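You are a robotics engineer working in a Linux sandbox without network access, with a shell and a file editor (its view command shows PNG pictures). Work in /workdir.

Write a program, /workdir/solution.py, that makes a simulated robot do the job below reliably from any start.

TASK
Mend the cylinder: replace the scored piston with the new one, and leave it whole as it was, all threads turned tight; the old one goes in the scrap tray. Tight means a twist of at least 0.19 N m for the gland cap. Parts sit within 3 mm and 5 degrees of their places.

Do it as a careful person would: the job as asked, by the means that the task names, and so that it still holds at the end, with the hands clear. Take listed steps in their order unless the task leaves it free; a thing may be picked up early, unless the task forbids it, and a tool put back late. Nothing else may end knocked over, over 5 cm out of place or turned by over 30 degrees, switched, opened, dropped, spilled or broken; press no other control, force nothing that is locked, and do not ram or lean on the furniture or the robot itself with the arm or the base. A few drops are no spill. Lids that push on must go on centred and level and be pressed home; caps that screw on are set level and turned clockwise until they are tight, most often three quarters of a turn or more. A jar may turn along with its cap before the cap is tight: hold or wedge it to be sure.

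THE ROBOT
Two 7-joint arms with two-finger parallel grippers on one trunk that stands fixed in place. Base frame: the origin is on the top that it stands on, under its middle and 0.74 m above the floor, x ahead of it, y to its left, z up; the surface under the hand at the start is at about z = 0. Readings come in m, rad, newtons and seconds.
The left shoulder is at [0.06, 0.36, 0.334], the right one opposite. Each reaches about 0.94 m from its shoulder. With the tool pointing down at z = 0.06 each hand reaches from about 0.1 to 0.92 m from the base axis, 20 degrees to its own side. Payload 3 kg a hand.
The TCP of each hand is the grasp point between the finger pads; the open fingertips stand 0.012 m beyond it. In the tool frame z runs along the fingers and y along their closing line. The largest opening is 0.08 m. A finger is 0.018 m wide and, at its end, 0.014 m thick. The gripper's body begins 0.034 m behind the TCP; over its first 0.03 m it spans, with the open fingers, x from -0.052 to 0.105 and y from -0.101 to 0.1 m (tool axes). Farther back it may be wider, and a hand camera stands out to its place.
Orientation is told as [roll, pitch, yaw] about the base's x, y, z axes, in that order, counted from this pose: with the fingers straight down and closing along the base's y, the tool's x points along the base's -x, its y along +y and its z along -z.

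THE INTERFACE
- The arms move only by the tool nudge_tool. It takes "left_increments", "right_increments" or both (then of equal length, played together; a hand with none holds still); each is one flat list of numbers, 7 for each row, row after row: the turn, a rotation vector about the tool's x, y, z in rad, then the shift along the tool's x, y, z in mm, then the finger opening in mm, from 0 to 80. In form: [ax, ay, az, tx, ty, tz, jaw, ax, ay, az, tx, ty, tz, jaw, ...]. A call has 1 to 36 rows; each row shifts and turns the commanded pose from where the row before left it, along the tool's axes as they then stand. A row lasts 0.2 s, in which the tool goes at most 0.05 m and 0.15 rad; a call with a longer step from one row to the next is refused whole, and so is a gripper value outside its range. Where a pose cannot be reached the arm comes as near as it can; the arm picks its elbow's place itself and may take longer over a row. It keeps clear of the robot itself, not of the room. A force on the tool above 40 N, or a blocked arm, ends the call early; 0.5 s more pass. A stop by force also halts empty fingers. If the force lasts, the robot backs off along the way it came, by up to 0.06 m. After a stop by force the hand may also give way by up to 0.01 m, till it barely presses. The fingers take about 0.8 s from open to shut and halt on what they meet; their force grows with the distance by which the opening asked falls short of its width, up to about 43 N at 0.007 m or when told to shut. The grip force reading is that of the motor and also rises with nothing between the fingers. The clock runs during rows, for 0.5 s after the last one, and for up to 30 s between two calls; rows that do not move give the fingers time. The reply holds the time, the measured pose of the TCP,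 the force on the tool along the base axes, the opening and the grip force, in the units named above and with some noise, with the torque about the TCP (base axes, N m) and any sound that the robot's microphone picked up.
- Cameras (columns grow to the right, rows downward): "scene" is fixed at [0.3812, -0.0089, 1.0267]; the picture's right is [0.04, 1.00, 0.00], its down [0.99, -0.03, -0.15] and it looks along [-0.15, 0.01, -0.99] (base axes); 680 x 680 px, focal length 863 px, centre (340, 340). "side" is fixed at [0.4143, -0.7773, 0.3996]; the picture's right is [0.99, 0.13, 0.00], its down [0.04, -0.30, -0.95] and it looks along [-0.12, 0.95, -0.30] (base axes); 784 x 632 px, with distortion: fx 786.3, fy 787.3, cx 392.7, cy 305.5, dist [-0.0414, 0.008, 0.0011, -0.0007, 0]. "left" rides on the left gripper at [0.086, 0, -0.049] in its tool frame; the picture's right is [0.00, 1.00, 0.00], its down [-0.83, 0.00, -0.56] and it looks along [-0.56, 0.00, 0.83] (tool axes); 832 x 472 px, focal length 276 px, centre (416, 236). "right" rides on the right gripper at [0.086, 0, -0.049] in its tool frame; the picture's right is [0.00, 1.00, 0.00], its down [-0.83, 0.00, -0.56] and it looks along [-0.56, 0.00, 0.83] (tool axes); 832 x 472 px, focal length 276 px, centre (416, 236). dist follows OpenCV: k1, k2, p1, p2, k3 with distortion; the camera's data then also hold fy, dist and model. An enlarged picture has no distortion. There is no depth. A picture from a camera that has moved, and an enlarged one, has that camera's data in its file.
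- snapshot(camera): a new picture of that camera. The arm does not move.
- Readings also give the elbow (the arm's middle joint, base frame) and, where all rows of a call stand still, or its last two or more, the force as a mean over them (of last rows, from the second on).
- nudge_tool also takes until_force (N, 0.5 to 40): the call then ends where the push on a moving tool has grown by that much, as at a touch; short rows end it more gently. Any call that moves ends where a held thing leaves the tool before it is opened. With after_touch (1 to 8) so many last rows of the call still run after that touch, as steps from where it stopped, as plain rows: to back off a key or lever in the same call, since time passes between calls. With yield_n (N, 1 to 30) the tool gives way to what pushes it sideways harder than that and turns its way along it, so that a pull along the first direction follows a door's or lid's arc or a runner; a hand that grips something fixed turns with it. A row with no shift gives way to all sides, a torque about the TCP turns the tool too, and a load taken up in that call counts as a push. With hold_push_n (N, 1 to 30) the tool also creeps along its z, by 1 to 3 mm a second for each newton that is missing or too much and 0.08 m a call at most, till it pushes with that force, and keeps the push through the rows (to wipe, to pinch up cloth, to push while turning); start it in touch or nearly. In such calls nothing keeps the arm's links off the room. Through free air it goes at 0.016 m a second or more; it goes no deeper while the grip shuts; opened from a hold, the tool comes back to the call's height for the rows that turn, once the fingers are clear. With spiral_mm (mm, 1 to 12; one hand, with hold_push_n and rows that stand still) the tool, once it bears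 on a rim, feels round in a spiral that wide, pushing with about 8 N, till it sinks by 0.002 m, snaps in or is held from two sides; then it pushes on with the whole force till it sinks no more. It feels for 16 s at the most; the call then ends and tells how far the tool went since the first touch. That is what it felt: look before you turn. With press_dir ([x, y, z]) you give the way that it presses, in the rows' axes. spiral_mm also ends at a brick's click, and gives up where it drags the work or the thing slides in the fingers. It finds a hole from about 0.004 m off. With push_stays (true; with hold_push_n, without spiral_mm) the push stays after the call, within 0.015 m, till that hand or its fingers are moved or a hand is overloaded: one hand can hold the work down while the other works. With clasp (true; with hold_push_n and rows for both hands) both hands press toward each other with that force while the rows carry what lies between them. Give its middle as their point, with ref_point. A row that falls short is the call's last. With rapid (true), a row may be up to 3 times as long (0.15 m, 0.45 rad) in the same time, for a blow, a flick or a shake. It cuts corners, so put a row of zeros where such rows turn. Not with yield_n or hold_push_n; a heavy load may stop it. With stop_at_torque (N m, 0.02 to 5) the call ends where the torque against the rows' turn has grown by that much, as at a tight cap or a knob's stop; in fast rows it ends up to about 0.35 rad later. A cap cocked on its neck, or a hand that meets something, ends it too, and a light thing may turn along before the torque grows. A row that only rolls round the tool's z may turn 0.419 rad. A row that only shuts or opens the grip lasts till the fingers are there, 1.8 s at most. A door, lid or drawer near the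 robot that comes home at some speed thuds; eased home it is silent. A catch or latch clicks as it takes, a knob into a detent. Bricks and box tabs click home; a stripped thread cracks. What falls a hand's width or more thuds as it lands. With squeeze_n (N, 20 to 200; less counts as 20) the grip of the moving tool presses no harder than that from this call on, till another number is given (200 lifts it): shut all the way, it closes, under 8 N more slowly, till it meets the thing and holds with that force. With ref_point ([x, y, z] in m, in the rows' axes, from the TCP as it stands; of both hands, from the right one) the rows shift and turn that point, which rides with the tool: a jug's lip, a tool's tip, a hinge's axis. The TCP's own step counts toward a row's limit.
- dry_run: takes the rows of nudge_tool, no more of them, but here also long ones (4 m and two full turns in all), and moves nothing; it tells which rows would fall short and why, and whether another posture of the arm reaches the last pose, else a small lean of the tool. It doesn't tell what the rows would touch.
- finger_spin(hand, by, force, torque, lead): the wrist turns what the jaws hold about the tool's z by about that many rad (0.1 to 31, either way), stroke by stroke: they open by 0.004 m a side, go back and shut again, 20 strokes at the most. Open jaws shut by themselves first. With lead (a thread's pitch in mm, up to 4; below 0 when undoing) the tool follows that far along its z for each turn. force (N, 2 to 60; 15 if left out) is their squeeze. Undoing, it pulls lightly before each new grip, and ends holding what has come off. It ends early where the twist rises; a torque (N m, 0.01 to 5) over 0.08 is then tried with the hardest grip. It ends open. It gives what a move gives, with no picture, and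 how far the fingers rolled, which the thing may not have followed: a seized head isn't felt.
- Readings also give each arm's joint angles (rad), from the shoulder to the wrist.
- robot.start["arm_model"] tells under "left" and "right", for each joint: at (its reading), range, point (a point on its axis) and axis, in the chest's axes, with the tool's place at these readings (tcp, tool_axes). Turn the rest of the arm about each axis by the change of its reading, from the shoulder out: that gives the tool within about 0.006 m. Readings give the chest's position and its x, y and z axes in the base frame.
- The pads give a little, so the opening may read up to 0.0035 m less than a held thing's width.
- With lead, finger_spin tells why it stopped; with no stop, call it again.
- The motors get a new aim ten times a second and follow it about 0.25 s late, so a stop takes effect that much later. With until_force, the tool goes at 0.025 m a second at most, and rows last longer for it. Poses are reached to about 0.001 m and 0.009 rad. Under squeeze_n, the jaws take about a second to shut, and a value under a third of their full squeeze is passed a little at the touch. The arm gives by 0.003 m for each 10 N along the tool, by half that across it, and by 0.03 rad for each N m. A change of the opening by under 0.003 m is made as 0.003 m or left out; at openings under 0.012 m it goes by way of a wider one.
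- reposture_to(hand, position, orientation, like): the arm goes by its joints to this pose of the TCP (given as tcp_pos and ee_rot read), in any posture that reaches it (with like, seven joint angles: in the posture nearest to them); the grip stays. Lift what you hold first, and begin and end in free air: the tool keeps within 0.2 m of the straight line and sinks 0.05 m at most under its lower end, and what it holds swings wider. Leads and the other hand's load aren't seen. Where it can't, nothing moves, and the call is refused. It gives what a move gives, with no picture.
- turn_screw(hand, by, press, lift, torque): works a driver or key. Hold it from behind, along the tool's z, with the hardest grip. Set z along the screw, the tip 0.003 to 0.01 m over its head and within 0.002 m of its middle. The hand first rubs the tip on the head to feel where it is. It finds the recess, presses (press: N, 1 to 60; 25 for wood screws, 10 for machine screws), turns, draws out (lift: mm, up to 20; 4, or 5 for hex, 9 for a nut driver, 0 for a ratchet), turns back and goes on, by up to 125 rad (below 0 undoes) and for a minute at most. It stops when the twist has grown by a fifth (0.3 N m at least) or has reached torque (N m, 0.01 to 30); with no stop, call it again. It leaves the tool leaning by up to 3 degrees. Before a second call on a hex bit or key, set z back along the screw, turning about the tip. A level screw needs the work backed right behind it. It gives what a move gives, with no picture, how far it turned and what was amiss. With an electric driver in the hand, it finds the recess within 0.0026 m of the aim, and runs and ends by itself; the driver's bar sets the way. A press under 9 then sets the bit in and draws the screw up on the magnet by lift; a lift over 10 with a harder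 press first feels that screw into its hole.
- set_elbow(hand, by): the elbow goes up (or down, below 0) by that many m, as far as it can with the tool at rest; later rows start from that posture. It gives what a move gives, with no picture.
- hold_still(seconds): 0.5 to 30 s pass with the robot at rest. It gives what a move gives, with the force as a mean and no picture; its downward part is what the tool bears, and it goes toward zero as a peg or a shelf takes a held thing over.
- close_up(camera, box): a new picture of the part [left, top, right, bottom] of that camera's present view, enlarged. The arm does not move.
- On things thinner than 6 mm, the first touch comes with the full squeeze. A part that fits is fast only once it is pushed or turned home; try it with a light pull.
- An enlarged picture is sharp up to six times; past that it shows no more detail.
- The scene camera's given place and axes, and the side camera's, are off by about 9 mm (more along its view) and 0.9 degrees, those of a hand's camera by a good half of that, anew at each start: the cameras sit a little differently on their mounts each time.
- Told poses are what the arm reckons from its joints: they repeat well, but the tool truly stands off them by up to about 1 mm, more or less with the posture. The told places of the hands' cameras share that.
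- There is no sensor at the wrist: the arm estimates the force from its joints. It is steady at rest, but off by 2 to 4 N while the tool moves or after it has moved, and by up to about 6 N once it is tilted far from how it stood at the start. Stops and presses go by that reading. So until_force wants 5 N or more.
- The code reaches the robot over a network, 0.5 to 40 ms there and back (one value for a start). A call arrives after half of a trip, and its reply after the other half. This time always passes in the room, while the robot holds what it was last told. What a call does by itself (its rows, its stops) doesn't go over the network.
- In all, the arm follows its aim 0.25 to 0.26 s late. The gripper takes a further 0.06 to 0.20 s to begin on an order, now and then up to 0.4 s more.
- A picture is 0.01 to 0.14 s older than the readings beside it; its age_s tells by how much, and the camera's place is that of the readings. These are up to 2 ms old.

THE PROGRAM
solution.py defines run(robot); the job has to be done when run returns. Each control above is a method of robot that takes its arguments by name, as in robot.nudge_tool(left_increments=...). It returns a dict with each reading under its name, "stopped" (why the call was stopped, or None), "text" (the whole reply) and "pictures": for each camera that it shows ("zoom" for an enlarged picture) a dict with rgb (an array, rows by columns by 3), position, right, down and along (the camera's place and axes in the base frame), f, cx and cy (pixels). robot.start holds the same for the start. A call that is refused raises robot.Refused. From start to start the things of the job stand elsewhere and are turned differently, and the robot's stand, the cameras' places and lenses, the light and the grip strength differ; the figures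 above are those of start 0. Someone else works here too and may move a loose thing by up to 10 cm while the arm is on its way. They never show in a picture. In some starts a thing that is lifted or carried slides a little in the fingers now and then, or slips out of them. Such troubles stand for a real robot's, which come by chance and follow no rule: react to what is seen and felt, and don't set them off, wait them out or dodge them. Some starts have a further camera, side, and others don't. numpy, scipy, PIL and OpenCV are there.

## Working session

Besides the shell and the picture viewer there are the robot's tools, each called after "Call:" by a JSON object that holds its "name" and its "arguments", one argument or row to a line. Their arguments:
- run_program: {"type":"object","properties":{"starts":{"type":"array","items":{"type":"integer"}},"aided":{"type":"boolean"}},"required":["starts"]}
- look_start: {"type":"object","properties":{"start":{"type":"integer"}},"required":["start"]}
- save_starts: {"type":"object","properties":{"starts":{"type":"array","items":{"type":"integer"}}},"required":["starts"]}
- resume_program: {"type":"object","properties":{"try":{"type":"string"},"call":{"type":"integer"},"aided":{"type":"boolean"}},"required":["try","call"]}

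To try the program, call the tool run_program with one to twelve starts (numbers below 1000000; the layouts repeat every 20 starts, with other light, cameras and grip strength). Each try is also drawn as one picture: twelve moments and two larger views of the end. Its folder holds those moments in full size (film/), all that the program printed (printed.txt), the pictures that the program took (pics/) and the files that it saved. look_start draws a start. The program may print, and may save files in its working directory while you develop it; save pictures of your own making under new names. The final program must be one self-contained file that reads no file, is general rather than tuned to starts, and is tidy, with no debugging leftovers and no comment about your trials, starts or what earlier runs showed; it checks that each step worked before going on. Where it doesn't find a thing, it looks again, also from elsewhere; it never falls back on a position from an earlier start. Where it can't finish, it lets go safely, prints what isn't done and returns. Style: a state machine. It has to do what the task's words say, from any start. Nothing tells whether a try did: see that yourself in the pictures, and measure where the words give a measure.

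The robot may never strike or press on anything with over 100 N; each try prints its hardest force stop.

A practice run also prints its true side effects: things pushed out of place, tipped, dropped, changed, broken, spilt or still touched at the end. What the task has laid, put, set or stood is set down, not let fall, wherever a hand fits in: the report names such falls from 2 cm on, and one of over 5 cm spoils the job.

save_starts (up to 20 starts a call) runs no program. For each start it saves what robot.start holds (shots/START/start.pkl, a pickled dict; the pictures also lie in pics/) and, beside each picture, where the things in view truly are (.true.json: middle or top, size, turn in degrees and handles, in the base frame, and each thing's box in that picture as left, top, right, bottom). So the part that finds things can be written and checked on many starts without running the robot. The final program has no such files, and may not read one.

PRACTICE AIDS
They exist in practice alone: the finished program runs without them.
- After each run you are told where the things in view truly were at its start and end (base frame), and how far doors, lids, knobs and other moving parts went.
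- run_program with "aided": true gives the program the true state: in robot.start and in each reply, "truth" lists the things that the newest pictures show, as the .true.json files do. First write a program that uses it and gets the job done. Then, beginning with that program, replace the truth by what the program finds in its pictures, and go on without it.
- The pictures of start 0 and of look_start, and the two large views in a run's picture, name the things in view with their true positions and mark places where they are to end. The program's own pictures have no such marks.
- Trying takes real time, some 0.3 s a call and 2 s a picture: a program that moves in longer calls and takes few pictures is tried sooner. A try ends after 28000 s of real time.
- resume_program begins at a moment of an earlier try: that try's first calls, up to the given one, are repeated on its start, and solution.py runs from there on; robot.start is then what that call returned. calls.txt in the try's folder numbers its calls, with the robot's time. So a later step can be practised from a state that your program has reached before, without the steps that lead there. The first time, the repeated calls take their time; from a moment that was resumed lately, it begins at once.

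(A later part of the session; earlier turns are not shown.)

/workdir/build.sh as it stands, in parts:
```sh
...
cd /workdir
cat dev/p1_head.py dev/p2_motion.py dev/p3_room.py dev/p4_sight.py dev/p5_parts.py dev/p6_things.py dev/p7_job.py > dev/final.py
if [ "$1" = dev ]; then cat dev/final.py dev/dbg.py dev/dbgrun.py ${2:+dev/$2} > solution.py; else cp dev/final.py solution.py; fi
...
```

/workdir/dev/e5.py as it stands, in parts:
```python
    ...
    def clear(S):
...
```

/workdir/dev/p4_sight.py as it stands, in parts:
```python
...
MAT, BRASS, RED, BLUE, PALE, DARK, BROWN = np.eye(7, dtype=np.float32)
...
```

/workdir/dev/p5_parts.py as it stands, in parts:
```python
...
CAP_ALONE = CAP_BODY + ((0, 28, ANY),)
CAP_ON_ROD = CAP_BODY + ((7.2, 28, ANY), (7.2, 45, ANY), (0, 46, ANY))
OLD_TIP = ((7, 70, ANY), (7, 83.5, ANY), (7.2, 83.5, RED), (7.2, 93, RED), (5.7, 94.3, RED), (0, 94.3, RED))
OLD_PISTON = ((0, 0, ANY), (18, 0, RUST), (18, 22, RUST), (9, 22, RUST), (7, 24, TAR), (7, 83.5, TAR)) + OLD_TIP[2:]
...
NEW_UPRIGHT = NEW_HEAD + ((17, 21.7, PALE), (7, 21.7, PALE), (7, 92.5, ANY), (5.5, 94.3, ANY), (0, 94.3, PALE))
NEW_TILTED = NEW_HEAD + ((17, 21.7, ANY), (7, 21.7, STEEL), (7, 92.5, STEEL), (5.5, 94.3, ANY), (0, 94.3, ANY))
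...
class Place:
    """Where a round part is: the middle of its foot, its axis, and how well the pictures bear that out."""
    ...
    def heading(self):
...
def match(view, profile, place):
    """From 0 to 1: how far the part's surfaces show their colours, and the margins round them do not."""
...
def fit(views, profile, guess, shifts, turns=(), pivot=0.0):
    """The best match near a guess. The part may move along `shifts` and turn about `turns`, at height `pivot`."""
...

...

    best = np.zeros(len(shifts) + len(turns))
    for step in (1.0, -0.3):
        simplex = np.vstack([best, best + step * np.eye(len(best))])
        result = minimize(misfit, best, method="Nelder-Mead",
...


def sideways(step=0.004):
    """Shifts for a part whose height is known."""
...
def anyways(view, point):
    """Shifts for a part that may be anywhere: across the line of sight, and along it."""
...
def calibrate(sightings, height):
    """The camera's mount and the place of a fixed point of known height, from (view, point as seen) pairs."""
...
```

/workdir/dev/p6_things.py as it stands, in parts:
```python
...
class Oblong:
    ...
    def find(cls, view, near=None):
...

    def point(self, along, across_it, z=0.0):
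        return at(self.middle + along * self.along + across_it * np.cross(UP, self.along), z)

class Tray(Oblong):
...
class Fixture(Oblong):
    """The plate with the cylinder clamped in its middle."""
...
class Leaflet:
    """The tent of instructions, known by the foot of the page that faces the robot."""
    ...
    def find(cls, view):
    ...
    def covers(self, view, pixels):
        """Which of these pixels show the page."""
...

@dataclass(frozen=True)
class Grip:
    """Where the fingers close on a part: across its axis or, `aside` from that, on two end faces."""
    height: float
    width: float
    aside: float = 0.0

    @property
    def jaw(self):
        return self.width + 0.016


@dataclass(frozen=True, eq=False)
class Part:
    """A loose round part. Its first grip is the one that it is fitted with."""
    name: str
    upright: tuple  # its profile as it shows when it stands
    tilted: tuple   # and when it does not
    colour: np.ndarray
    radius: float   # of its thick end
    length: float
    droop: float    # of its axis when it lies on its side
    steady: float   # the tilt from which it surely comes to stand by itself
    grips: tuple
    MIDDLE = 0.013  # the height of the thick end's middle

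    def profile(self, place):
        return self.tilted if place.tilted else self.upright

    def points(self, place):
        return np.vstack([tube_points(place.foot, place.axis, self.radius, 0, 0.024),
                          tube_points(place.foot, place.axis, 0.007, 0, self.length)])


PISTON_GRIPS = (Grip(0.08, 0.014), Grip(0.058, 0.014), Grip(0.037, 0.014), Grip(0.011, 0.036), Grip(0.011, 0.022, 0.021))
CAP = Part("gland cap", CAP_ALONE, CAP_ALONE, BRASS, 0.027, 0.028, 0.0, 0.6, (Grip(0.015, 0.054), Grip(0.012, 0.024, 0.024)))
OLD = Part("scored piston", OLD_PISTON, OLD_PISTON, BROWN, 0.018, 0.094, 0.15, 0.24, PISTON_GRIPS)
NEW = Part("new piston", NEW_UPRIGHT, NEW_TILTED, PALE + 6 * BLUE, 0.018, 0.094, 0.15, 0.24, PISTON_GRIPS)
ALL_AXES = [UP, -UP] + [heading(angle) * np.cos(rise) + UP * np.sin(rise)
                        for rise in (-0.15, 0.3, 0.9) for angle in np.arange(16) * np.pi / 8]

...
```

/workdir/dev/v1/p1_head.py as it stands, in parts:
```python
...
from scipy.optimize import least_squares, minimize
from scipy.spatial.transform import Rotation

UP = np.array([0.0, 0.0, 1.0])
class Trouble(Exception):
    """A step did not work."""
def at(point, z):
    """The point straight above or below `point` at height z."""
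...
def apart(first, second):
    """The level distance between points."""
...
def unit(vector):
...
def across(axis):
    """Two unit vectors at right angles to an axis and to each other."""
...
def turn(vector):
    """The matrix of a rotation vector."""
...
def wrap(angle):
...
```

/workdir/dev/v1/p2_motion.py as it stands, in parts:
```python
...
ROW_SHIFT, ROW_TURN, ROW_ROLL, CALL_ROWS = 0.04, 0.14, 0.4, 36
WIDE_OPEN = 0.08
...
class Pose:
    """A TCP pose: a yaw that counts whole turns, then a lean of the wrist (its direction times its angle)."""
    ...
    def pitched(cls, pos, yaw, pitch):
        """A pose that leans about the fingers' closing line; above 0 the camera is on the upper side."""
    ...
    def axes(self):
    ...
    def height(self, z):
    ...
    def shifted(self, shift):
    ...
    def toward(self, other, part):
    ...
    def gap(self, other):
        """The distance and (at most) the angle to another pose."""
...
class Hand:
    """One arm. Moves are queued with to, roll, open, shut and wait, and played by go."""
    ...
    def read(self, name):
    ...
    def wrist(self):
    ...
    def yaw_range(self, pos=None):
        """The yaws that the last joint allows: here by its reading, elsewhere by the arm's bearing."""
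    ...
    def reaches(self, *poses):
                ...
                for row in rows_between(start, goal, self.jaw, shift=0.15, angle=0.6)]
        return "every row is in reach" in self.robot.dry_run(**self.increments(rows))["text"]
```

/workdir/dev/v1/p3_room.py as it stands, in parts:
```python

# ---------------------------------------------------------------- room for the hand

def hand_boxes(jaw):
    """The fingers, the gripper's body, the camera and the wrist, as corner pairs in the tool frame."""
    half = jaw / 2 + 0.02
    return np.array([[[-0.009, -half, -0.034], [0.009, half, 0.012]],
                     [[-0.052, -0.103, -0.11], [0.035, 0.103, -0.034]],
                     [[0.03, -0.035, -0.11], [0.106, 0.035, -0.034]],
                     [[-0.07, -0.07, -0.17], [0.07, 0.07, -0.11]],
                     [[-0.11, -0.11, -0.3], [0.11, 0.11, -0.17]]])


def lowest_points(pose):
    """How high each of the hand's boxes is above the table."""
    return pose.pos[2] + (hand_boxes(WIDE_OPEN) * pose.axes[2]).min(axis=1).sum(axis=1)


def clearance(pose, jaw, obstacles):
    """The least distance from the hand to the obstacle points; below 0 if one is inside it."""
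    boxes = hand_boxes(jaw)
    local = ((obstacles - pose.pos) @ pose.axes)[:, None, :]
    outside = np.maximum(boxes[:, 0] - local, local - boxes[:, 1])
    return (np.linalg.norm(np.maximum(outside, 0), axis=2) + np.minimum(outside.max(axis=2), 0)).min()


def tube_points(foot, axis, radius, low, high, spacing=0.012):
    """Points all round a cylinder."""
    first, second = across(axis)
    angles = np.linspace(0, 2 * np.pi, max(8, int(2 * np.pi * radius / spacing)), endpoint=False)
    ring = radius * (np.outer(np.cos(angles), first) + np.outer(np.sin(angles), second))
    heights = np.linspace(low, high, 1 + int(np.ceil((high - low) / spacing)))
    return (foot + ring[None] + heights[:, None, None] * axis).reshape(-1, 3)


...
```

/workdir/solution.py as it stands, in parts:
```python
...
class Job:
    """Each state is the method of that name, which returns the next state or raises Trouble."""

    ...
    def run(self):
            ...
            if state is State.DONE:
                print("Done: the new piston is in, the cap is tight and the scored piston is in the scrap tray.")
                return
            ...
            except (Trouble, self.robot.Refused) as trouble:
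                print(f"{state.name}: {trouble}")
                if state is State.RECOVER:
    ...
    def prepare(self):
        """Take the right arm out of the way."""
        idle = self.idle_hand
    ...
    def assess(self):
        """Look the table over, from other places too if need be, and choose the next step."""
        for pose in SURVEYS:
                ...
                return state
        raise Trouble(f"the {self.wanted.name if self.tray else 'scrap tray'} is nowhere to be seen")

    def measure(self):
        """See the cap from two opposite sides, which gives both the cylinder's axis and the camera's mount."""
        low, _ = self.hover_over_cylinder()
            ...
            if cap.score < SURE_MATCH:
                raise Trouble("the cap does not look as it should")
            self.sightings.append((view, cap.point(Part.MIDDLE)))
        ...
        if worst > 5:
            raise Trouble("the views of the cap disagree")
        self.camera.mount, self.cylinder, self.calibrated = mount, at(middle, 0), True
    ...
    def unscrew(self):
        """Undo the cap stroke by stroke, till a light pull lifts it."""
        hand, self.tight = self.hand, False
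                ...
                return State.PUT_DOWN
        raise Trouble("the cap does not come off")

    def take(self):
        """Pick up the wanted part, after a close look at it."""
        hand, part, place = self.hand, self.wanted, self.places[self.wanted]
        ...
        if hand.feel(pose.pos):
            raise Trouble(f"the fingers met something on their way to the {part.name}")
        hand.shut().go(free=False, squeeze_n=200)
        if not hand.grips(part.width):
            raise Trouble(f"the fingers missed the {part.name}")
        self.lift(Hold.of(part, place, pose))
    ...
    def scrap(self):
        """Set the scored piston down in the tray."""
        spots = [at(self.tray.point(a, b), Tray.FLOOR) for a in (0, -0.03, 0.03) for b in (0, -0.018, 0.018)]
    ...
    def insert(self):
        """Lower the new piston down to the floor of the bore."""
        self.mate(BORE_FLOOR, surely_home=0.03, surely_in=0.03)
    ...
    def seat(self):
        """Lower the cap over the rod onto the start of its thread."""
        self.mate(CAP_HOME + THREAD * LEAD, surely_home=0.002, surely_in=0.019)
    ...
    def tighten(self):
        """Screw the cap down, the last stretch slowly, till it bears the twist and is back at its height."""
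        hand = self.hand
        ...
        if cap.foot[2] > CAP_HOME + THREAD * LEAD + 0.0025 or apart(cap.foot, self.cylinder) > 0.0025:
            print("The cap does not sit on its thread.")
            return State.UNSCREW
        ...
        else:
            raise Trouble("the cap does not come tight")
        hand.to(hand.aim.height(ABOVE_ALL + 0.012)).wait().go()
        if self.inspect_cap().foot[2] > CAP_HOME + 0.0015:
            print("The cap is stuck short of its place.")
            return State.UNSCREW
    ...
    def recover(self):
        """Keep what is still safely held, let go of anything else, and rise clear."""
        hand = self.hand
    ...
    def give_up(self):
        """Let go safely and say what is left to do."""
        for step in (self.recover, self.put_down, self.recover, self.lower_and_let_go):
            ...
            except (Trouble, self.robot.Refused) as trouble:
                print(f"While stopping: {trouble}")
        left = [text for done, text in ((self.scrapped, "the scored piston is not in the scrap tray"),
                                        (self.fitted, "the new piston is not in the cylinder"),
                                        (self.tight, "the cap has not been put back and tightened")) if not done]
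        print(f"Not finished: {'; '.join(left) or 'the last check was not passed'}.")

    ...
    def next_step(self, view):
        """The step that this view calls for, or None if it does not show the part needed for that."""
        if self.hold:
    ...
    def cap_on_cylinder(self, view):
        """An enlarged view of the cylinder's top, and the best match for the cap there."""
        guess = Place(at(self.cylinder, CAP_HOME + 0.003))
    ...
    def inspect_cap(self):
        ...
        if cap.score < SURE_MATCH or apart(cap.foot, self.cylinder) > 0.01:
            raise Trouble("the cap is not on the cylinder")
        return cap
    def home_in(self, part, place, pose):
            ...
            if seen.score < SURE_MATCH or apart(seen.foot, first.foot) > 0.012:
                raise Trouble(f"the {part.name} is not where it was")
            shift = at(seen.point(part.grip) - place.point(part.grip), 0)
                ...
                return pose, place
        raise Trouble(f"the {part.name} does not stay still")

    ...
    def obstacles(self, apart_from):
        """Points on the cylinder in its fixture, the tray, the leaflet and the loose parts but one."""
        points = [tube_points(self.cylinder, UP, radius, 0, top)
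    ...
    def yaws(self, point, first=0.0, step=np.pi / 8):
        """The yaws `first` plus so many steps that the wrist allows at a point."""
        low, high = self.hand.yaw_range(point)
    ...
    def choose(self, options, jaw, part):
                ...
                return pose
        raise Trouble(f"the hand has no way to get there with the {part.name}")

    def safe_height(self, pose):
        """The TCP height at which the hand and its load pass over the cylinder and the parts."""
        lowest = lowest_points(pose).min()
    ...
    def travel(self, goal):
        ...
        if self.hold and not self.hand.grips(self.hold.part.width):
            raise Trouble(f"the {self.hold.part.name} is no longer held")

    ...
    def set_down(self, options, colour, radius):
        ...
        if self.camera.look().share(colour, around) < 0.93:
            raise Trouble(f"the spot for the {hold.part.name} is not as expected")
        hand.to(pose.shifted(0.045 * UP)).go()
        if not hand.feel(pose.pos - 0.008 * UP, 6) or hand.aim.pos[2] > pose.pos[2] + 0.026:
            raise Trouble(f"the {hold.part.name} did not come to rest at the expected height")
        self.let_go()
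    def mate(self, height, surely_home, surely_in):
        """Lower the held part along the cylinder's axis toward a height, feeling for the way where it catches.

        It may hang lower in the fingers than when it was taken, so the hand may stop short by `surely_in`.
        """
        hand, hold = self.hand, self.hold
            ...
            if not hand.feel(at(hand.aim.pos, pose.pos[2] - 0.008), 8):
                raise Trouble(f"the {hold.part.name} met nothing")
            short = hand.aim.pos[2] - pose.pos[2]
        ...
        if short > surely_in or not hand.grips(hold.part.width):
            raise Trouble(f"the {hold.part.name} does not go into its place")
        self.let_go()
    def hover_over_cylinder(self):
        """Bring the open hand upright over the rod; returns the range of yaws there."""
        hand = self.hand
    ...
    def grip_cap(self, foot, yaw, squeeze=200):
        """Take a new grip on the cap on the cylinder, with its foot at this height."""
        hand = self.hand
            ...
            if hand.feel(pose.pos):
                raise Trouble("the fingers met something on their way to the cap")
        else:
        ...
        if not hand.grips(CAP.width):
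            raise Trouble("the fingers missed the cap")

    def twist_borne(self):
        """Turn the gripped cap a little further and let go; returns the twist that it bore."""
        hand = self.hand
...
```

View /workdir/pics/m.png

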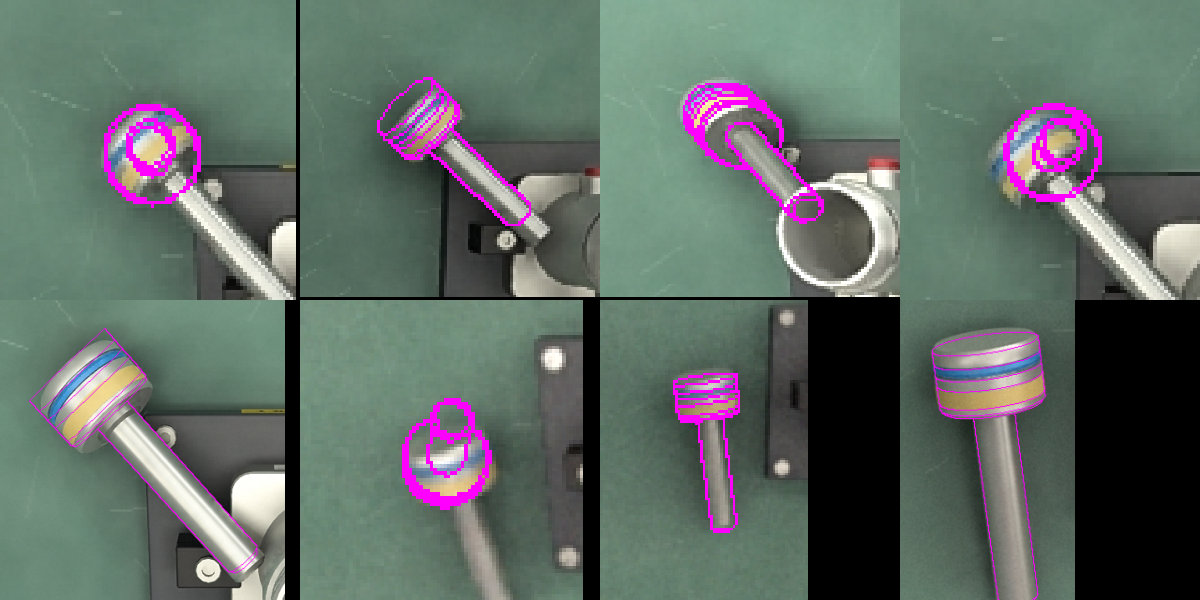

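```bash
cd /workdir && python3 - <<'EOF'
def sub(f, a, b):
    s = open(f).read(); assert s.count(a) == 1, (f, a, s.count(a)); open(f, 'w').write(s.replace(a, b))
sub('dev/p1_head.py', "from scipy.spatial.transform", "from scipy.spatial import KDTree\nfrom scipy.spatial.transform")
sub('dev/p2_motion.py', '''        return "every row is in reach" in self.robot.dry_run(**self.increments(rows))["text"]
''', '''        try:
            return not rows or "every row is in reach" in self.robot.dry_run(**self.increments(rows))["text"]
        except self.robot.Refused:
            return False
''')
s=open('dev/p3_room.py').read()
s='''

# ---------------------------------------------------------------- room for the hand

def hand_boxes(width, jaw):
    """Corner pairs in the tool frame, for either side of it: the room that the fingertips and the fingers
    sweep when they shut from `jaw` to `width`, then the gripper's body, the camera and the wrist."""
    return np.array([[[-0.009, width / 2, -0.012], [0.009, jaw / 2 + 0.016, 0.012]],
                     [[-0.012, width / 2, -0.034], [0.012, jaw / 2 + 0.03, -0.012]],
                     [[-0.052, -0.103, -0.11], [0.035, 0.103, -0.034]],
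                     [[0.03, -0.035, -0.11], [0.106, 0.035, -0.034]],
                     [[-0.07, -0.07, -0.17], [0.07, 0.07, -0.11]],
                     [[-0.11, -0.11, -0.3], [0.11, 0.11, -0.17]]])


OPEN_HAND, FINGERS, BODY = hand_boxes(0, WIDE_OPEN), slice(0, 2), slice(2, None)


def heights_of(boxes, pose):
    """How high each of the hand's boxes is above the table."""
    x, y, z = pose.axes[2]
    return pose.pos[2] + (boxes * [x, -abs(y), z]).min(axis=1).sum(axis=1)


def clearances(boxes, pose, obstacles):
    """The least distance from each of the hand's boxes to the obstacle points."""
    local = (obstacles - pose.pos) @ pose.axes
    local[:, 1] = np.abs(local[:, 1])
    outside = np.maximum(boxes[:, None, 0] - local, local - boxes[:, None, 1]).clip(0)
    return np.sqrt(np.einsum("ijk,ijk->ij", outside, outside).min(axis=1))


''' + s[s.index("def tube_points"):]
open('dev/p3_room.py','w').write(s)

sub('dev/p5_parts.py', '''    @property
    def tilted(self):
        return bool(abs(self.axis[2]) < 0.975)
''', '''    @property
    def tilted(self):
        return bool(abs(self.axis[2]) < 0.975)

    @property
    def upright(self):
        return bool(self.axis[2] > 0.997)
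''')
sub('dev/p5_parts.py', "    for step in (1.0, -0.3):\n", "    for step in (1.0, -0.3) if len(best) < 5 else (1.0, -0.7, 0.3):\n")
sub('dev/p6_things.py', '''    def point(self, along, across_it, z=0.0):''', '''    def spans(self, point):
        """Whether a point is over it, or nearly so."""
        offset = np.abs((point - self.middle) @ np.column_stack([self.along, np.cross(UP, self.along)]))
        return (offset < np.array([self.LENGTH, self.WIDTH]) / 2 + 0.015).all()

    def point(self, along, across_it, z=0.0):''')
s=open('dev/p6_things.py').read(); s=s[:s.index("@dataclass(frozen=True)\nclass Grip")]
s+='''@dataclass(frozen=True)
class Grip:
    """Where the fingers close on a part: across its axis or, `aside` from that, on two end faces."""
    height: float
    width: float
    aside: float = 0.0

    @property
    def jaw(self):
        return self.width + 0.016

    @property
    def boxes(self):
        return hand_boxes(self.width, self.jaw)


@dataclass(frozen=True, eq=False)
class Part:
    """A loose round part."""
    name: str
    upright: tuple      # its profile as it shows when it stands
    tilted: tuple       # and when it does not
    colour: np.ndarray  # of the blob that its thick end makes in a picture
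    sure: float         # the score from which one picture shows that it stands
    blind: float        # within this angle from its axis, too little of it shows to know it by
    radius: float       # of its thick end
    length: float
    droop: float        # of its axis when it lies on its side
    steady: float       # the tilt from which it surely comes to stand by itself
    grips: tuple        # the first is the one to fit it with
    MIDDLE = 0.013      # the height of the thick end's middle

    def profile(self, place):
        return self.tilted if place.tilted else self.upright

    def points(self, place):
        return np.vstack([tube_points(place.foot, place.axis, self.radius, 0, 0.024),
                          tube_points(place.foot, place.axis, 0.007, 0, self.length)])

    def worth(self, view, place):
        """The score of a match, less if the part is seen end on."""
        side_on = np.linalg.norm(np.cross(place.axis, unit(place.foot - view.eye)))
        return place.score * (1 if side_on >= self.blind else side_on / self.blind)

    def fit_level(self, view, guess):
        """Match it resting as in the guess, but shifted or, if it is tilted, turned."""
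        return fit([view], self.profile(guess), guess, sideways(), [0.1 * UP] * guess.tilted, self.MIDDLE)

    def fit_free(self, views, guess):
        shifts, turns = anyways(views[0], guess.foot) / 2, 0.2 * np.array(across(guess.axis))
        return fit(views, self.profile(guess), guess, shifts, turns, self.MIDDLE)

    def fit_fallen(self, view, pixel):
        """Match it resting anyhow, with its thick end near this pixel."""
        guesses = [seen_at(view, pixel, self.radius, axis) for axis in ALL_AXES]
        guesses = [replace(guess, score=match(view, self.profile(guess), guess)) for guess in guesses]
        guesses.sort(key=lambda guess: -self.worth(view, guess))
        distinct = [guess for n, guess in enumerate(guesses) if all(guess.axis @ other.axis < 0.7 for other in guesses[:n])]
        return max((self.fit_free([view], guess) for guess in distinct[:3]), key=lambda place: self.worth(view, place))

    def fit_jointly(self, views, places):
        """Match it in several views at once, from the places that they gave one by one."""
        sights = [unit(place.point(self.MIDDLE) - view.eye) for view, place in zip(views, places)]
        flats = [np.eye(3) - np.outer(sight, sight) for sight in sights]
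        middle = np.linalg.solve(sum(flats), sum(flat @ view.eye for flat, view in zip(flats, views)))
        best = max((self.fit_free(views, Place(middle - self.MIDDLE * place.axis, place.axis)) for place in places),
                   key=lambda place: place.score)
        if best.upright:
            best.axis = UP
        lowest = self.points(best)[:, 2].min()
        return replace(best, foot=best.foot - UP * lowest * (lowest < 0.003))


PISTON = dict(sure=0.65, blind=0.2, radius=0.018, length=0.094, droop=0.15, steady=0.24, grips=(
    Grip(0.08, 0.014), Grip(0.058, 0.014), Grip(0.037, 0.014), Grip(0.011, 0.036), Grip(0.011, 0.022, aside=0.021)))
OLD = Part("scored piston", OLD_PISTON, OLD_PISTON, BROWN, **PISTON)
NEW = Part("new piston", NEW_UPRIGHT, NEW_TILTED, PALE + 6 * BLUE, **PISTON)
CAP = Part("gland cap", CAP_ALONE, CAP_ALONE, BRASS, sure=0.87, blind=0.0, radius=0.027, length=0.028, droop=0.0,
           steady=0.6, grips=(Grip(0.015, 0.054), Grip(0.012, 0.024, aside=0.024)))
ALL_AXES = [UP, -UP] + [heading(angle) * np.cos(rise) + UP * np.sin(rise)
                        for rise in (-0.15, 0.3, 0.9) for angle in np.arange(16) * np.pi / 8]


def seen_at(view, pixel, z, axis=UP):
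    """The place of a part whose thick end's middle shows in this pixel and is at height z."""
    return Place(view.on_level(pixel, z) - Part.MIDDLE * axis, axis)
'''
open('dev/p6_things.py','w').write(s)
EOF
cat > dev/p7_job.py <<'EOF'


# ---------------------------------------------------------------- the job

BORE_FLOOR, CAP_HOME = 0.026, 0.074             # the heights of a piston's foot and of the tight cap's
THREAD, LEAD = 6 * np.pi, 0.0015 / (2 * np.pi)  # the cap's thread: its length, and its rise for each rad
STOP_TWIST, TIGHT_TWIST, TIGHT_SQUEEZE = 0.3, 0.28, 24
ABOVE_ALL = 0.135
MOST_PITCH, RIGHTING_PITCH = 1.1, 0.7
GOOD_MATCH, FAIR_MATCH = 0.7, 0.5
MOST_TROUBLES, MOST_STEPS, MOST_STROKES = 14, 120, 8

PARKED = Pose(np.array([0.45, -0.6, 0.4]), -0.5)
SURVEYS = [Pose.pitched([0.3, -0.03, 0.36], 0.0, 0.18), Pose.pitched([0.36, -0.2, 0.34], 0.0, 0.45),
           Pose.pitched([0.42, 0.2, 0.34], 0.0, 0.45), Pose.pitched([0.46, -0.03, 0.36], 0.0, 0.65)]


class State(Enum):
    PREPARE = auto()
    ASSESS = auto()
    MEASURE = auto()
    UNSCREW = auto()
    TAKE = auto()
    PUT_DOWN = auto()
    SCRAP = auto()
    INSERT = auto()
    SEAT = auto()
    TIGHTEN = auto()
    RECOVER = auto()
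    DONE = auto()


@dataclass
class Hold:
    """A part in the fingers, with its place in the tool frame."""
    part: Part
    grip: Grip
    place: Place

    @classmethod
    def of(cls, part, grip, place, pose):
        return cls(part, grip, Place(pose.axes.T @ (place.foot - pose.pos), pose.axes.T @ place.axis))

    @property
    def standing_pitch(self):
        """The hand's pitch at which the part is upright."""
        return np.arctan2(self.place.axis[0], -self.place.axis[2])

    def ways_down(self):
        """The (cost, pitch, whether it then stands) of setting it down. It may settle a little by itself."""
        if self.grip.aside:
            return [(10.0, 0.0, False)]
        stand, side, ways = self.standing_pitch, np.pi / 2 + self.part.droop, set()
        for exact, slack, stands in ((stand, self.part.steady, True), (wrap(stand + side), 0.2, False),
                                     (wrap(stand - side), 0.2, False)):
            for pitch in (exact - np.clip(exact, -ease, ease) for ease in (0, slack / 2, slack)):
                if abs(pitch) <= MOST_PITCH:
                    ways.add((10 * (not stands) + 6 * abs(exact - pitch) + 2 * abs(pitch), round(pitch, 4), stands))
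        return sorted(ways)

    def place_at(self, pose):
        return Place(pose.pos + pose.axes @ self.place.foot, pose.axes @ self.place.axis)

    def pose_on(self, spot, yaw, pitch):
        """The pose in which the part's middle is over a spot and its lowest point at the spot's height."""
        place = self.place_at(Pose.pitched(np.zeros(3), yaw, pitch))
        lowest = self.part.points(place)[:, 2].min()
        return Pose.pitched(spot - at(place.point(self.part.length / 2), lowest), yaw, pitch)


@dataclass
class Option:
    """A pose to grip or let go in; `then` is one for the part's first grip that has to be possible afterwards."""
    cost: float
    pose: Pose
    grip: Grip
    then: Pose = None


class Job:
    """Each state is the method of that name, which returns the next state or raises Trouble."""

    def __init__(self, robot):
        self.robot = robot
        self.hand, self.idle_hand, self.camera = Hand(robot, "left"), Hand(robot, "right"), Camera(robot, "left")
        self.fixture = self.tray = self.leaflet = None
        self.places, self.glimpses = {}, {}
        self.sightings, self.calibrated = [], False
        self.wanted = self.hold = None
        self.chosen, self.failed = None, []
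        self.parked = self.scrapped = self.fitted = self.tight = False

    def run(self):
        state, troubles = State.PREPARE, 0
        for _ in range(MOST_STEPS):
            if state is State.DONE:
                print("Done: the new piston is in, the cap is tight and the scored piston is in the scrap tray.")
                return
            if troubles >= MOST_TROUBLES:
                break
            try:
                state = getattr(self, state.name.lower())()
            except (Trouble, self.robot.Refused) as trouble:
                print(f"{state.name}: {trouble}")
                if state is State.RECOVER:
                    self.hold = None  # what cannot be lifted is stuck fast, and cannot fall
                state, troubles = State.RECOVER, troubles + 1
        self.give_up()

    def on_axis(self, z):
        return at(self.fixture.middle, z)

    # ------------------------------------------------------------ states

    def prepare(self):
        """Take the right arm out of the way."""
        idle = self.idle_hand
        idle.queue, idle.aim = [], idle.pose
        idle.to(idle.aim.height(max(idle.aim.pos[2], 0.34)), PARKED).go()
        self.parked = True
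        self.hand.to(self.hand.aim.height(max(self.hand.aim.pos[2], 0.34)))
        return State.ASSESS

    def assess(self):
        """Look the table over, from other places too if need be, and choose the next step."""
        self.glimpses = {part: [] for part in (OLD, NEW, CAP)}
        for pose in SURVEYS:
            if pose is not SURVEYS[0] and not self.hand.reaches(pose):
                continue
            self.travel(pose)
            view = self.camera.look()
            self.tray = Tray.find(view) or self.tray
            if pose is SURVEYS[0] and not self.hold:
                self.leaflet = Leaflet.find(view) or self.leaflet
            state = self.tray and self.next_step(view)
            if state:
                return state
        if self.wanted is NEW and self.scrapped:
            print("The new piston is not on the table: feeling for it in the bore.")
            self.places[NEW] = Place(self.on_axis(BORE_FLOOR))
            return State.TAKE
        raise Trouble(f"the {self.wanted.name if self.tray else 'scrap tray'} is nowhere to be seen")

    def measure(self):
        """See the cap from two opposite sides, which gives both the cylinder's axis and the camera's mount."""
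        low, _ = self.hover_over_cylinder()
        for yaw in (low + np.pi, low):
            self.hand.roll(yaw).wait().go()
            view, cap = self.cap_on_cylinder(self.camera.look())
            if cap.score < GOOD_MATCH:
                raise Trouble("the cap does not look as it should")
            self.sightings.append((view, cap.point(Part.MIDDLE)))
        mount, middle, worst = calibrate(self.sightings, CAP_HOME + Part.MIDDLE)
        if worst > 5:
            raise Trouble("the views of the cap disagree")
        self.camera.mount, self.fixture.middle, self.calibrated = mount, at(middle, 0), True
        return State.UNSCREW

    def unscrew(self):
        """Undo the cap stroke by stroke, till a light pull lifts it."""
        hand, self.tight = self.hand, False
        low, high = self.hover_over_cylinder()
        foot = self.inspect_cap().foot[2]
        for _ in range(MOST_STROKES):
            self.grip_cap(foot, low)
            rise = np.clip(CAP_HOME + THREAD * LEAD - foot, 0, (high - low) * LEAD)
            hand.roll(high, rise).go(free=False)
            foot, turned = foot + rise, hand.aim
            if rise < (high - low) * LEAD and not hand.feel(turned.pos + 0.008 * UP, 10):
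                self.lift(Hold.of(CAP, CAP.grips[0], Place(self.on_axis(foot)), turned))
                return State.PUT_DOWN
        raise Trouble("the cap does not come off")

    def take(self):
        """Pick up the wanted part, after a close look at it."""
        hand, part, place = self.hand, self.wanted, self.places[self.wanted]
        option = self.choose(self.grips_on(part, place), part)
        pose, grip = option.pose, option.grip
        hand.open(WIDE_OPEN)
        self.travel(pose.shifted(0.052 * UP))
        if place.foot[2] != BORE_FLOOR:
            pose, place = self.home_in(part, place, pose)
        hand.open(grip.jaw).go()
        if hand.feel(pose.pos) and hand.aim.pos[2] > pose.pos[2] + 0.003:
            raise Trouble(f"the fingers met something on their way to the {part.name}")
        hand.shut().go(free=False, squeeze_n=200)
        if not hand.grips(grip.width):
            raise Trouble(f"the fingers missed the {part.name}")
        self.lift(Hold.of(part, grip, place, pose))
        if part is OLD:
            return State.SCRAP
        if not place.upright or grip is not part.grips[0] or abs(pose.pitch) > 0.4:
            return State.PUT_DOWN
        return State.INSERT if part is NEW else State.SEAT

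    def put_down(self):
        """Stand the held part on a free spot of the table, or else lay it there so that the next grip can."""
        hold, part = self.hold, self.hold.part
        obstacles, options = self.obstacles(part), []
        for spot in (np.array([x, y, 0]) for x in np.arange(0.18, 0.47, 0.04) for y in np.arange(-0.4, 0.41, 0.04)):
            room = apart(obstacles, spot).min()
            if room < 0.055 or self.tray.spans(spot) or self.from_shoulders(spot) < 0.25:
                continue
            cost = 10 * apart(spot, self.fixture.middle) + 20 * max(0, 0.09 - room) + self.cramping(spot)
            for option, stands in self.ways_onto(spot, cost):
                place = hold.place_at(option.pose)
                rightings = [self.pose_for(place, part.grips[0], yaw, RIGHTING_PITCH)
                             for yaw in self.yaws(spot, place.heading, 2 * np.pi)]
                options += [option] if stands else [replace(option, then=pose) for pose in rightings]
        self.set_down(options, MAT, 0.04)
        return State.ASSESS

    def scrap(self):
        """Set the scored piston down in the tray."""
        spots = [self.tray.point(a, b, Tray.FLOOR) for a in (0, -0.03, 0.03) for b in (0, -0.018, 0.018)]
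        self.set_down([option for spot in spots for option, _ in
                       self.ways_onto(spot, 20 * apart(spot, self.tray.middle) + self.cramping(spot))], RED, 0.032)
        self.scrapped = True
        return State.ASSESS

    def insert(self):
        """Lower the new piston down to the floor of the bore."""
        self.mate(BORE_FLOOR, surely_home=0.03, surely_in=0.03)
        self.fitted = True
        return State.ASSESS

    def seat(self):
        """Lower the cap over the rod onto the start of its thread."""
        self.mate(CAP_HOME + THREAD * LEAD, surely_home=0.002, surely_in=0.019)
        return State.TIGHTEN

    def tighten(self):
        """Screw the cap down, the last stretch slowly, till it bears the twist and is back at its height."""
        hand = self.hand
        low, high = self.hover_over_cylinder()
        cap = self.inspect_cap()
        if cap.foot[2] > CAP_HOME + THREAD * LEAD + 0.0025 or apart(cap.foot, self.fixture.middle) > 0.0025:
            print("The cap does not sit on its thread.")
            return State.UNSCREW
        to_go = np.clip((cap.foot[2] - CAP_HOME) / LEAD, 0, THREAD)
        for _ in range(MOST_STROKES):
            self.grip_cap(CAP_HOME + to_go * LEAD, high, TIGHT_SQUEEZE)
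            quick = np.clip(to_go - 2.0, 0, high - low)
            met = (hand.screw(high - quick, -quick * LEAD, ROW_ROLL, STOP_TWIST)
                   or hand.screw(low, -min(high - quick - low, to_go - quick) * LEAD, 0.1, STOP_TWIST))
            to_go = max(0.0, to_go - (high - hand.aim.yaw))
            if (met or to_go == 0) and self.twist_borne() >= TIGHT_TWIST:
                break
        else:
            raise Trouble("the cap does not come tight")
        hand.to(hand.aim.height(ABOVE_ALL + 0.012)).wait().go()
        if self.inspect_cap().foot[2] > CAP_HOME + 0.0015:
            print("The cap is stuck short of its place.")
            return State.UNSCREW
        self.tight = True
        return State.ASSESS

    def recover(self):
        """Keep what is still safely held, let go of anything else, and rise clear."""
        hand = self.hand
        self.failed += [self.chosen] if self.chosen else []
        self.chosen, hand.queue = None, []
        hand.wait().play()
        hand.aim = hand.pose
        if self.hold and not hand.grips(self.hold.grip.width):
            self.hold = None
        if not self.hold and hand.jaw == 0 and hand.read("opening") > 0.005:
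            hand.open(min(WIDE_OPEN, hand.read("opening") + 0.012))
        self.rise()
        return State.ASSESS if self.parked else State.PREPARE

    def give_up(self):
        """Let go safely and say what is left to do."""
        for step in (self.recover, self.put_down, self.recover, self.lower_and_let_go):
            try:
                if self.hold or step == self.recover:
                    step()
            except (Trouble, self.robot.Refused) as trouble:
                print(f"While stopping: {trouble}")
        left = [text for done, text in ((self.scrapped, "the scored piston is not in the scrap tray"),
                                        (self.fitted, "the new piston is not in the cylinder"),
                                        (self.tight, "the cap has not been put back and tightened")) if not done]
        print(f"Not finished: {'; '.join(left) or 'the last check was not passed'}.")

    # ------------------------------------------------------------ looking

    def next_step(self, view):
        """The step that this view calls for, or None if it does not show the part needed for that."""
        if self.hold:
            return State.SCRAP if self.hold.part is OLD else State.PUT_DOWN
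        if not self.calibrated:
            return self.first_step(view)
        close, cap = self.cap_on_cylinder(view)
        capped = cap.score > GOOD_MATCH and apart(cap.foot, self.fixture.middle) < 0.01
        in_bore = Place(self.on_axis(BORE_FLOOR))
        tip = fit([close], OLD_TIP, in_bore, sideways(0.001))
        old_in_bore = tip.score > GOOD_MATCH and apart(tip.foot, in_bore.foot) < 0.005
        if old_in_bore:
            self.places[OLD] = in_bore
        self.scrapped = self.scrapped and not old_in_bore and self.tray.loaded(view)
        missing = [part for part, in_place in ((OLD, old_in_bore or self.scrapped), (NEW, self.fitted), (CAP, capped))
                   if not in_place and not self.spot(view, part)]
        if capped and not self.fitted:
            return State.UNSCREW
        self.wanted = next((part for part, done in ((OLD, self.scrapped), (NEW, self.fitted), (CAP, capped))
                            if not done), None)
        if self.wanted is None:
            return State.DONE if self.tight else State.TIGHTEN
        return None if self.wanted in missing else State.TAKE

    def first_step(self, view):
        """Find the cylinder by its cap and its plate, and the new piston."""
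        self.wanted = CAP
        for close, pixel in self.close_looks(view, CAP):
            cap = fit([close], CAP_ON_ROD, seen_at(close, pixel, CAP_HOME + Part.MIDDLE), sideways())
            self.fixture = Fixture.find(view, near=cap.foot) if cap.score > GOOD_MATCH else None
            if self.fixture:
                self.fixture.middle = at(cap.foot, 0)
                self.sightings = [(close, fit([close], CAP_ON_ROD, cap, anyways(close, cap.foot)).point(Part.MIDDLE))]
                self.wanted = NEW
                return State.MEASURE if self.spot(view, NEW) else None
        return None

    def close_looks(self, view, part):
        """Enlarged views of the blobs that may be a part, each with the blob's pixel. Printed likenesses are left out."""
        blobs = view.blobs(part.colour, part.radius)
        spots = view.on_level(blobs, part.radius)
        likely = (spots[:, 0] > 0.03) & (spots[:, 0] < 0.66) & (np.abs(spots[:, 1]) < 0.55)
        likely &= self.from_shoulders(spots) > 0.11
        if self.leaflet:
            likely &= ~self.leaflet.covers(view, blobs)
        for spot in spots[likely][:4]:
            close = self.camera.zoom(view, spot, 0.02 + part.length)
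            yield close, close.project(spot)

    def spot(self, view, part):
        """Note where a part is; returns whether that is known well enough to grip it.

        One view will do if it stands on the table, and two from different places if it rests any other way.
        """
        earlier = list(self.glimpses[part])
        for close, pixel in self.close_looks(view, part):
            place = part.fit_level(close, seen_at(close, pixel, Part.MIDDLE))
            if part.worth(close, place) > part.sure and not (self.fixture.spans(place.foot) or self.tray.spans(place.foot)):
                self.places[part] = place
                return True
            place = part.fit_fallen(close, pixel)
            if part.worth(close, place) > FAIR_MATCH:
                self.places[part] = place
                self.glimpses[part].append((close, place))
                for other_view, other in earlier:
                    joint = part.fit_jointly([close, other_view], [place, other])
                    if joint.score > max(FAIR_MATCH, 0.42 * (place.score + other.score)):
                        self.places[part] = joint
                        return True
                return False
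        return False

    def cap_on_cylinder(self, view):
        """An enlarged view of the cylinder's top, and the best match for the cap there."""
        guess = Place(self.on_axis(CAP_HOME + 0.003))
        close = self.camera.zoom(view, guess.point(0.02), 0.055)
        return close, fit([close], CAP_ON_ROD, guess, anyways(close, guess.foot))

    def inspect_cap(self):
        _, cap = self.cap_on_cylinder(self.camera.look())
        if cap.score < GOOD_MATCH or apart(cap.foot, self.fixture.middle) > 0.01:
            raise Trouble("the cap is not on the cylinder")
        return cap

    def home_in(self, part, place, pose):
        """Hover over a part till it is seen to be where the hand expects it; returns the grip's pose and the place."""
        first = place
        for _ in range(5):
            close = self.camera.zoom(self.camera.look(), place.point(part.length / 2), 0.03 + part.length / 2)
            seen = part.fit_level(close, place)
            if seen.score < FAIR_MATCH or apart(seen.foot, first.foot) > 0.012:
                raise Trouble(f"the {part.name} is not where it was")
            swing = wrap(seen.heading - place.heading) * place.tilted
            goal = seen.foot + turn(swing * UP) @ (pose.pos - place.foot)
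            shift, pose, place = apart(goal, pose.pos), Pose.pitched(goal, pose.yaw + swing, pose.pitch), seen
            self.hand.to(pose.height(self.hand.aim.pos[2])).wait().go()
            if shift < 0.002:
                return pose, place
        raise Trouble(f"the {part.name} does not stay still")

    # ------------------------------------------------------------ planning

    def obstacles(self, apart_from):
        """Points on the cylinder in its fixture, the tray, the leaflet and the loose parts but one."""
        return np.vstack([thing.points() for thing in (self.fixture, self.tray, self.leaflet) if thing]
                         + [part.points(place) for part, place in self.places.items() if part is not apart_from])

    def from_shoulders(self, point):
        return np.minimum(apart(point, self.hand.shoulder), apart(point, self.idle_hand.shoulder))

    def cramping(self, spot):
        """The cost of working close to the robot."""
        return 40 * max(0, 0.32 - self.from_shoulders(spot))

    def yaws(self, point, first=0.0, step=np.pi / 8):
        """The yaws `first` plus so many steps that the wrist allows at a point."""
        low, high = self.hand.yaw_range(point)
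        return first + step * np.arange(np.ceil((low - first) / step), (high - first) / step)

    @staticmethod
    def pose_for(place, grip, yaw, pitch, shallow=0.0):
        """The pose for a grip, raised by `shallow` or as far as the table asks."""
        pose = Pose.pitched(place.point(grip.height) + grip.aside * UP, yaw, pitch)
        return pose.shifted(UP * max(shallow, 0.0025 - heights_of(grip.boxes, pose)[0]))

    def grips_on(self, part, place):
        """The options for gripping a part. Best is the grip with which an upright hand can hold it upright."""
        own, options = part.points(place), []
        for grip in part.grips:
            if grip.aside and abs(place.axis[2]) > 0.4:
                continue
            first = place.heading + np.pi / 2 * bool(grip.aside)
            point = place.point(grip.height)
            for yaw in self.yaws(point, first, np.pi) if place.tilted else self.yaws(point):
                for pitch in (0.0, 0.18, -0.18, 0.36, -0.36, 0.54, -0.54, RIGHTING_PITCH):
                    for shallow in (0, 0.004, 0.007) if place.tilted and not grip.aside else (0,):
                        pose = self.pose_for(place, grip, yaw, pitch, shallow)
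                        if clearances(grip.boxes, pose, own)[BODY].min() < 0.004:
                            continue
                        ways = Hold.of(part, grip, place, pose).ways_down()
                        if part is OLD or grip is not part.grips[0]:
                            cost = 2 * abs(pitch) + (12 if part is not OLD else 0.3 * part.grips.index(grip))
                        else:
                            cost = abs(pitch) + (ways[0][0] if ways else np.inf)
                        options.append(Option(cost + 100 * shallow + 2 * bool(grip.aside), pose, grip))
        return options

    def ways_onto(self, spot, cost):
        """The options for setting the held part down on a spot, each with whether it then stands."""
        return [(Option(cost + extra, self.hold.pose_on(spot, yaw, pitch), self.hold.grip), stands)
                for extra, pitch, stands in self.hold.ways_down() for yaw in self.yaws(spot)]

    @staticmethod
    def crowding(pose, grip, obstacles):
        """The cost of how near the hand comes to things; it has no end if that is too near."""
        if heights_of(grip.boxes, pose).min() < 0.001:
            return np.inf
        room = clearances(grip.boxes, pose, obstacles)
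        if room[FINGERS].min() < 0.001 or room[BODY].min() < 0.003:
            return np.inf
        return 60 * max(0, 0.025 - room[BODY].min()) + 60 * max(0, 0.006 - room[FINGERS].min())

    def choose(self, options, part):
        """The cheapest option that leaves the hand room and is in reach."""
        def near(pose, others):
            return sum(other.gap(pose)[0] < 0.045 and other.gap(pose)[1] < 0.17 for other in others)

        obstacles, refused = self.obstacles(part), []
        for option in options:
            option.cost += 0.1 * abs(option.pose.yaw - self.hand.aim.yaw) + 0.5 * near(option.pose, self.failed)
            option.cost += self.crowding(option.pose, option.grip, obstacles)
            if option.then and option.cost < np.inf:
                option.cost += self.crowding(option.then, part.grips[0], obstacles)
        for option in sorted(options, key=lambda option: option.cost):
            if option.cost == np.inf or len(refused) > 150:
                break
            if not near(option.pose, refused):
                later = (option.then.height(ABOVE_ALL + 0.08), option.then) if option.then else ()
                if self.hand.reaches(*self.route(option.pose), option.pose.height(ABOVE_ALL + 0.08), *later):
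                    self.chosen = option.pose
                    return option
                refused.append(option.pose)
        raise Trouble(f"the hand has no way to get there with the {part.name}")

    def safe_height(self, pose):
        """The TCP height at which the hand and its load pass over the cylinder and the parts."""
        lowest = heights_of(OPEN_HAND, pose).min()
        if self.hold:
            lowest = min(lowest, self.hold.part.points(self.hold.place_at(pose))[:, 2].min())
        return ABOVE_ALL + pose.pos[2] - lowest

    def route(self, goal):
        """Up, across and down; higher where the leaflet is in the way."""
        start, parts = self.hand.aim, np.linspace(0, 1, 12)
        lowest = max(self.safe_height(start.toward(goal, part)) for part in parts)
        page = self.leaflet.points() if self.leaflet else np.full((1, 3), 9.0)
        for level in lowest + np.array([0, 0.05, 0.1, 0.15]):
            first, second = start.height(max(level, start.pos[2])), goal.height(max(level, goal.pos[2]))
            if all(clearances(OPEN_HAND, first.toward(second, part), page).min() > 0.01 for part in parts):
                break
        return first, second, goal

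    # ------------------------------------------------------------ moving

    def travel(self, goal):
        self.hand.to(*self.route(goal)).wait().go()
        if self.hold and not self.hand.grips(self.hold.grip.width):
            raise Trouble(f"the {self.hold.part.name} is no longer held")

    def rise(self):
        hand = self.hand
        hand.to(hand.aim.height(max(self.safe_height(hand.aim), hand.aim.pos[2])), shift=0.018).go()
        if not self.hold:
            hand.open(WIDE_OPEN)

    def lift(self, hold):
        self.hold, self.chosen = hold, None
        self.rise()

    def let_go(self):
        hand, hold, self.hold, self.chosen = self.hand, self.hold, None, None
        self.places[hold.part] = hold.place_at(hand.aim)
        hand.open(hold.grip.jaw).wait(2)
        self.rise()

    def lower_and_let_go(self):
        self.hand.feel(at(self.hand.aim.pos, 0.01))
        self.let_go()

    def set_down(self, options, colour, radius):
        """Set the held part down in the best way. If it is upright, its spot can be seen to show only `colour`."""
        hand, hold = self.hand, self.hold
        obstacles = KDTree(self.obstacles(hold.part))
        options = [option for option in options
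                   if obstacles.query(hold.part.points(hold.place_at(option.pose)))[0].min() > 0.008]
        pose = self.choose(options, hold.part).pose
        self.travel(pose.height(self.safe_height(pose)))
        place = hold.place_at(pose)
        if place.upright and abs(pose.pitch) < 0.2:
            around = np.vstack([tube_points(place.foot, UP, part * radius, 0, 0, 0.004) for part in (0.3, 0.65, 1)])
            if self.camera.look().share(colour, around) < 0.93:
                raise Trouble(f"the spot for the {hold.part.name} is not as expected")
        hand.to(pose.shifted(0.045 * UP)).go()
        if not hand.feel(pose.pos - 0.008 * UP, 6) or hand.aim.pos[2] > pose.pos[2] + 0.026:
            raise Trouble(f"the {hold.part.name} did not come to rest at the expected height")
        self.let_go()

    def mate(self, height, surely_home, surely_in):
        """Lower the held part along the cylinder's axis toward a height, feeling for the way where it catches.

        It may hang lower in the fingers than when it was taken, so the hand may stop short by `surely_in`.
        """
        hand, hold, spot = self.hand, self.hold, self.on_axis(height)
        options = [Option(0, hold.pose_on(spot, yaw, hold.standing_pitch), hold.grip) for yaw in self.yaws(spot)]
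        pose = self.choose(options, hold.part).pose
        self.travel(pose.height(self.safe_height(pose)))
        caught = np.inf
        for _ in range(4):
            if not hand.feel(at(hand.aim.pos, pose.pos[2] - 0.008), 8):
                raise Trouble(f"the {hold.part.name} met nothing")
            short = hand.aim.pos[2] - pose.pos[2]
            if short < surely_home or short > caught - 0.002:
                break
            caught = short
            hand.spiral(0.004)
        if short > surely_in or not hand.grips(hold.grip.width):
            raise Trouble(f"the {hold.part.name} does not go into its place")
        self.let_go()

    def hover_over_cylinder(self):
        """Bring the open hand upright over the rod; returns the range of yaws there."""
        hand = self.hand
        low, high = hand.yaw_range(self.fixture.middle)
        hand.open(WIDE_OPEN)
        self.travel(Pose(self.on_axis(ABOVE_ALL + 0.012), np.clip(hand.aim.yaw, low + 0.3, high - 0.3)))
        return hand.yaw_range()

    def grip_cap(self, foot, yaw, squeeze=200):
        """Take a new grip on the cap on the cylinder, with its foot at this height."""
        hand, grip = self.hand, CAP.grips[0]
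        pose = Pose(self.on_axis(foot + grip.height + 0.001), yaw)
        if hand.jaw == WIDE_OPEN:
            hand.roll(yaw).open(grip.jaw).go()
            if hand.feel(pose.pos):
                raise Trouble("the fingers met something on their way to the cap")
        else:
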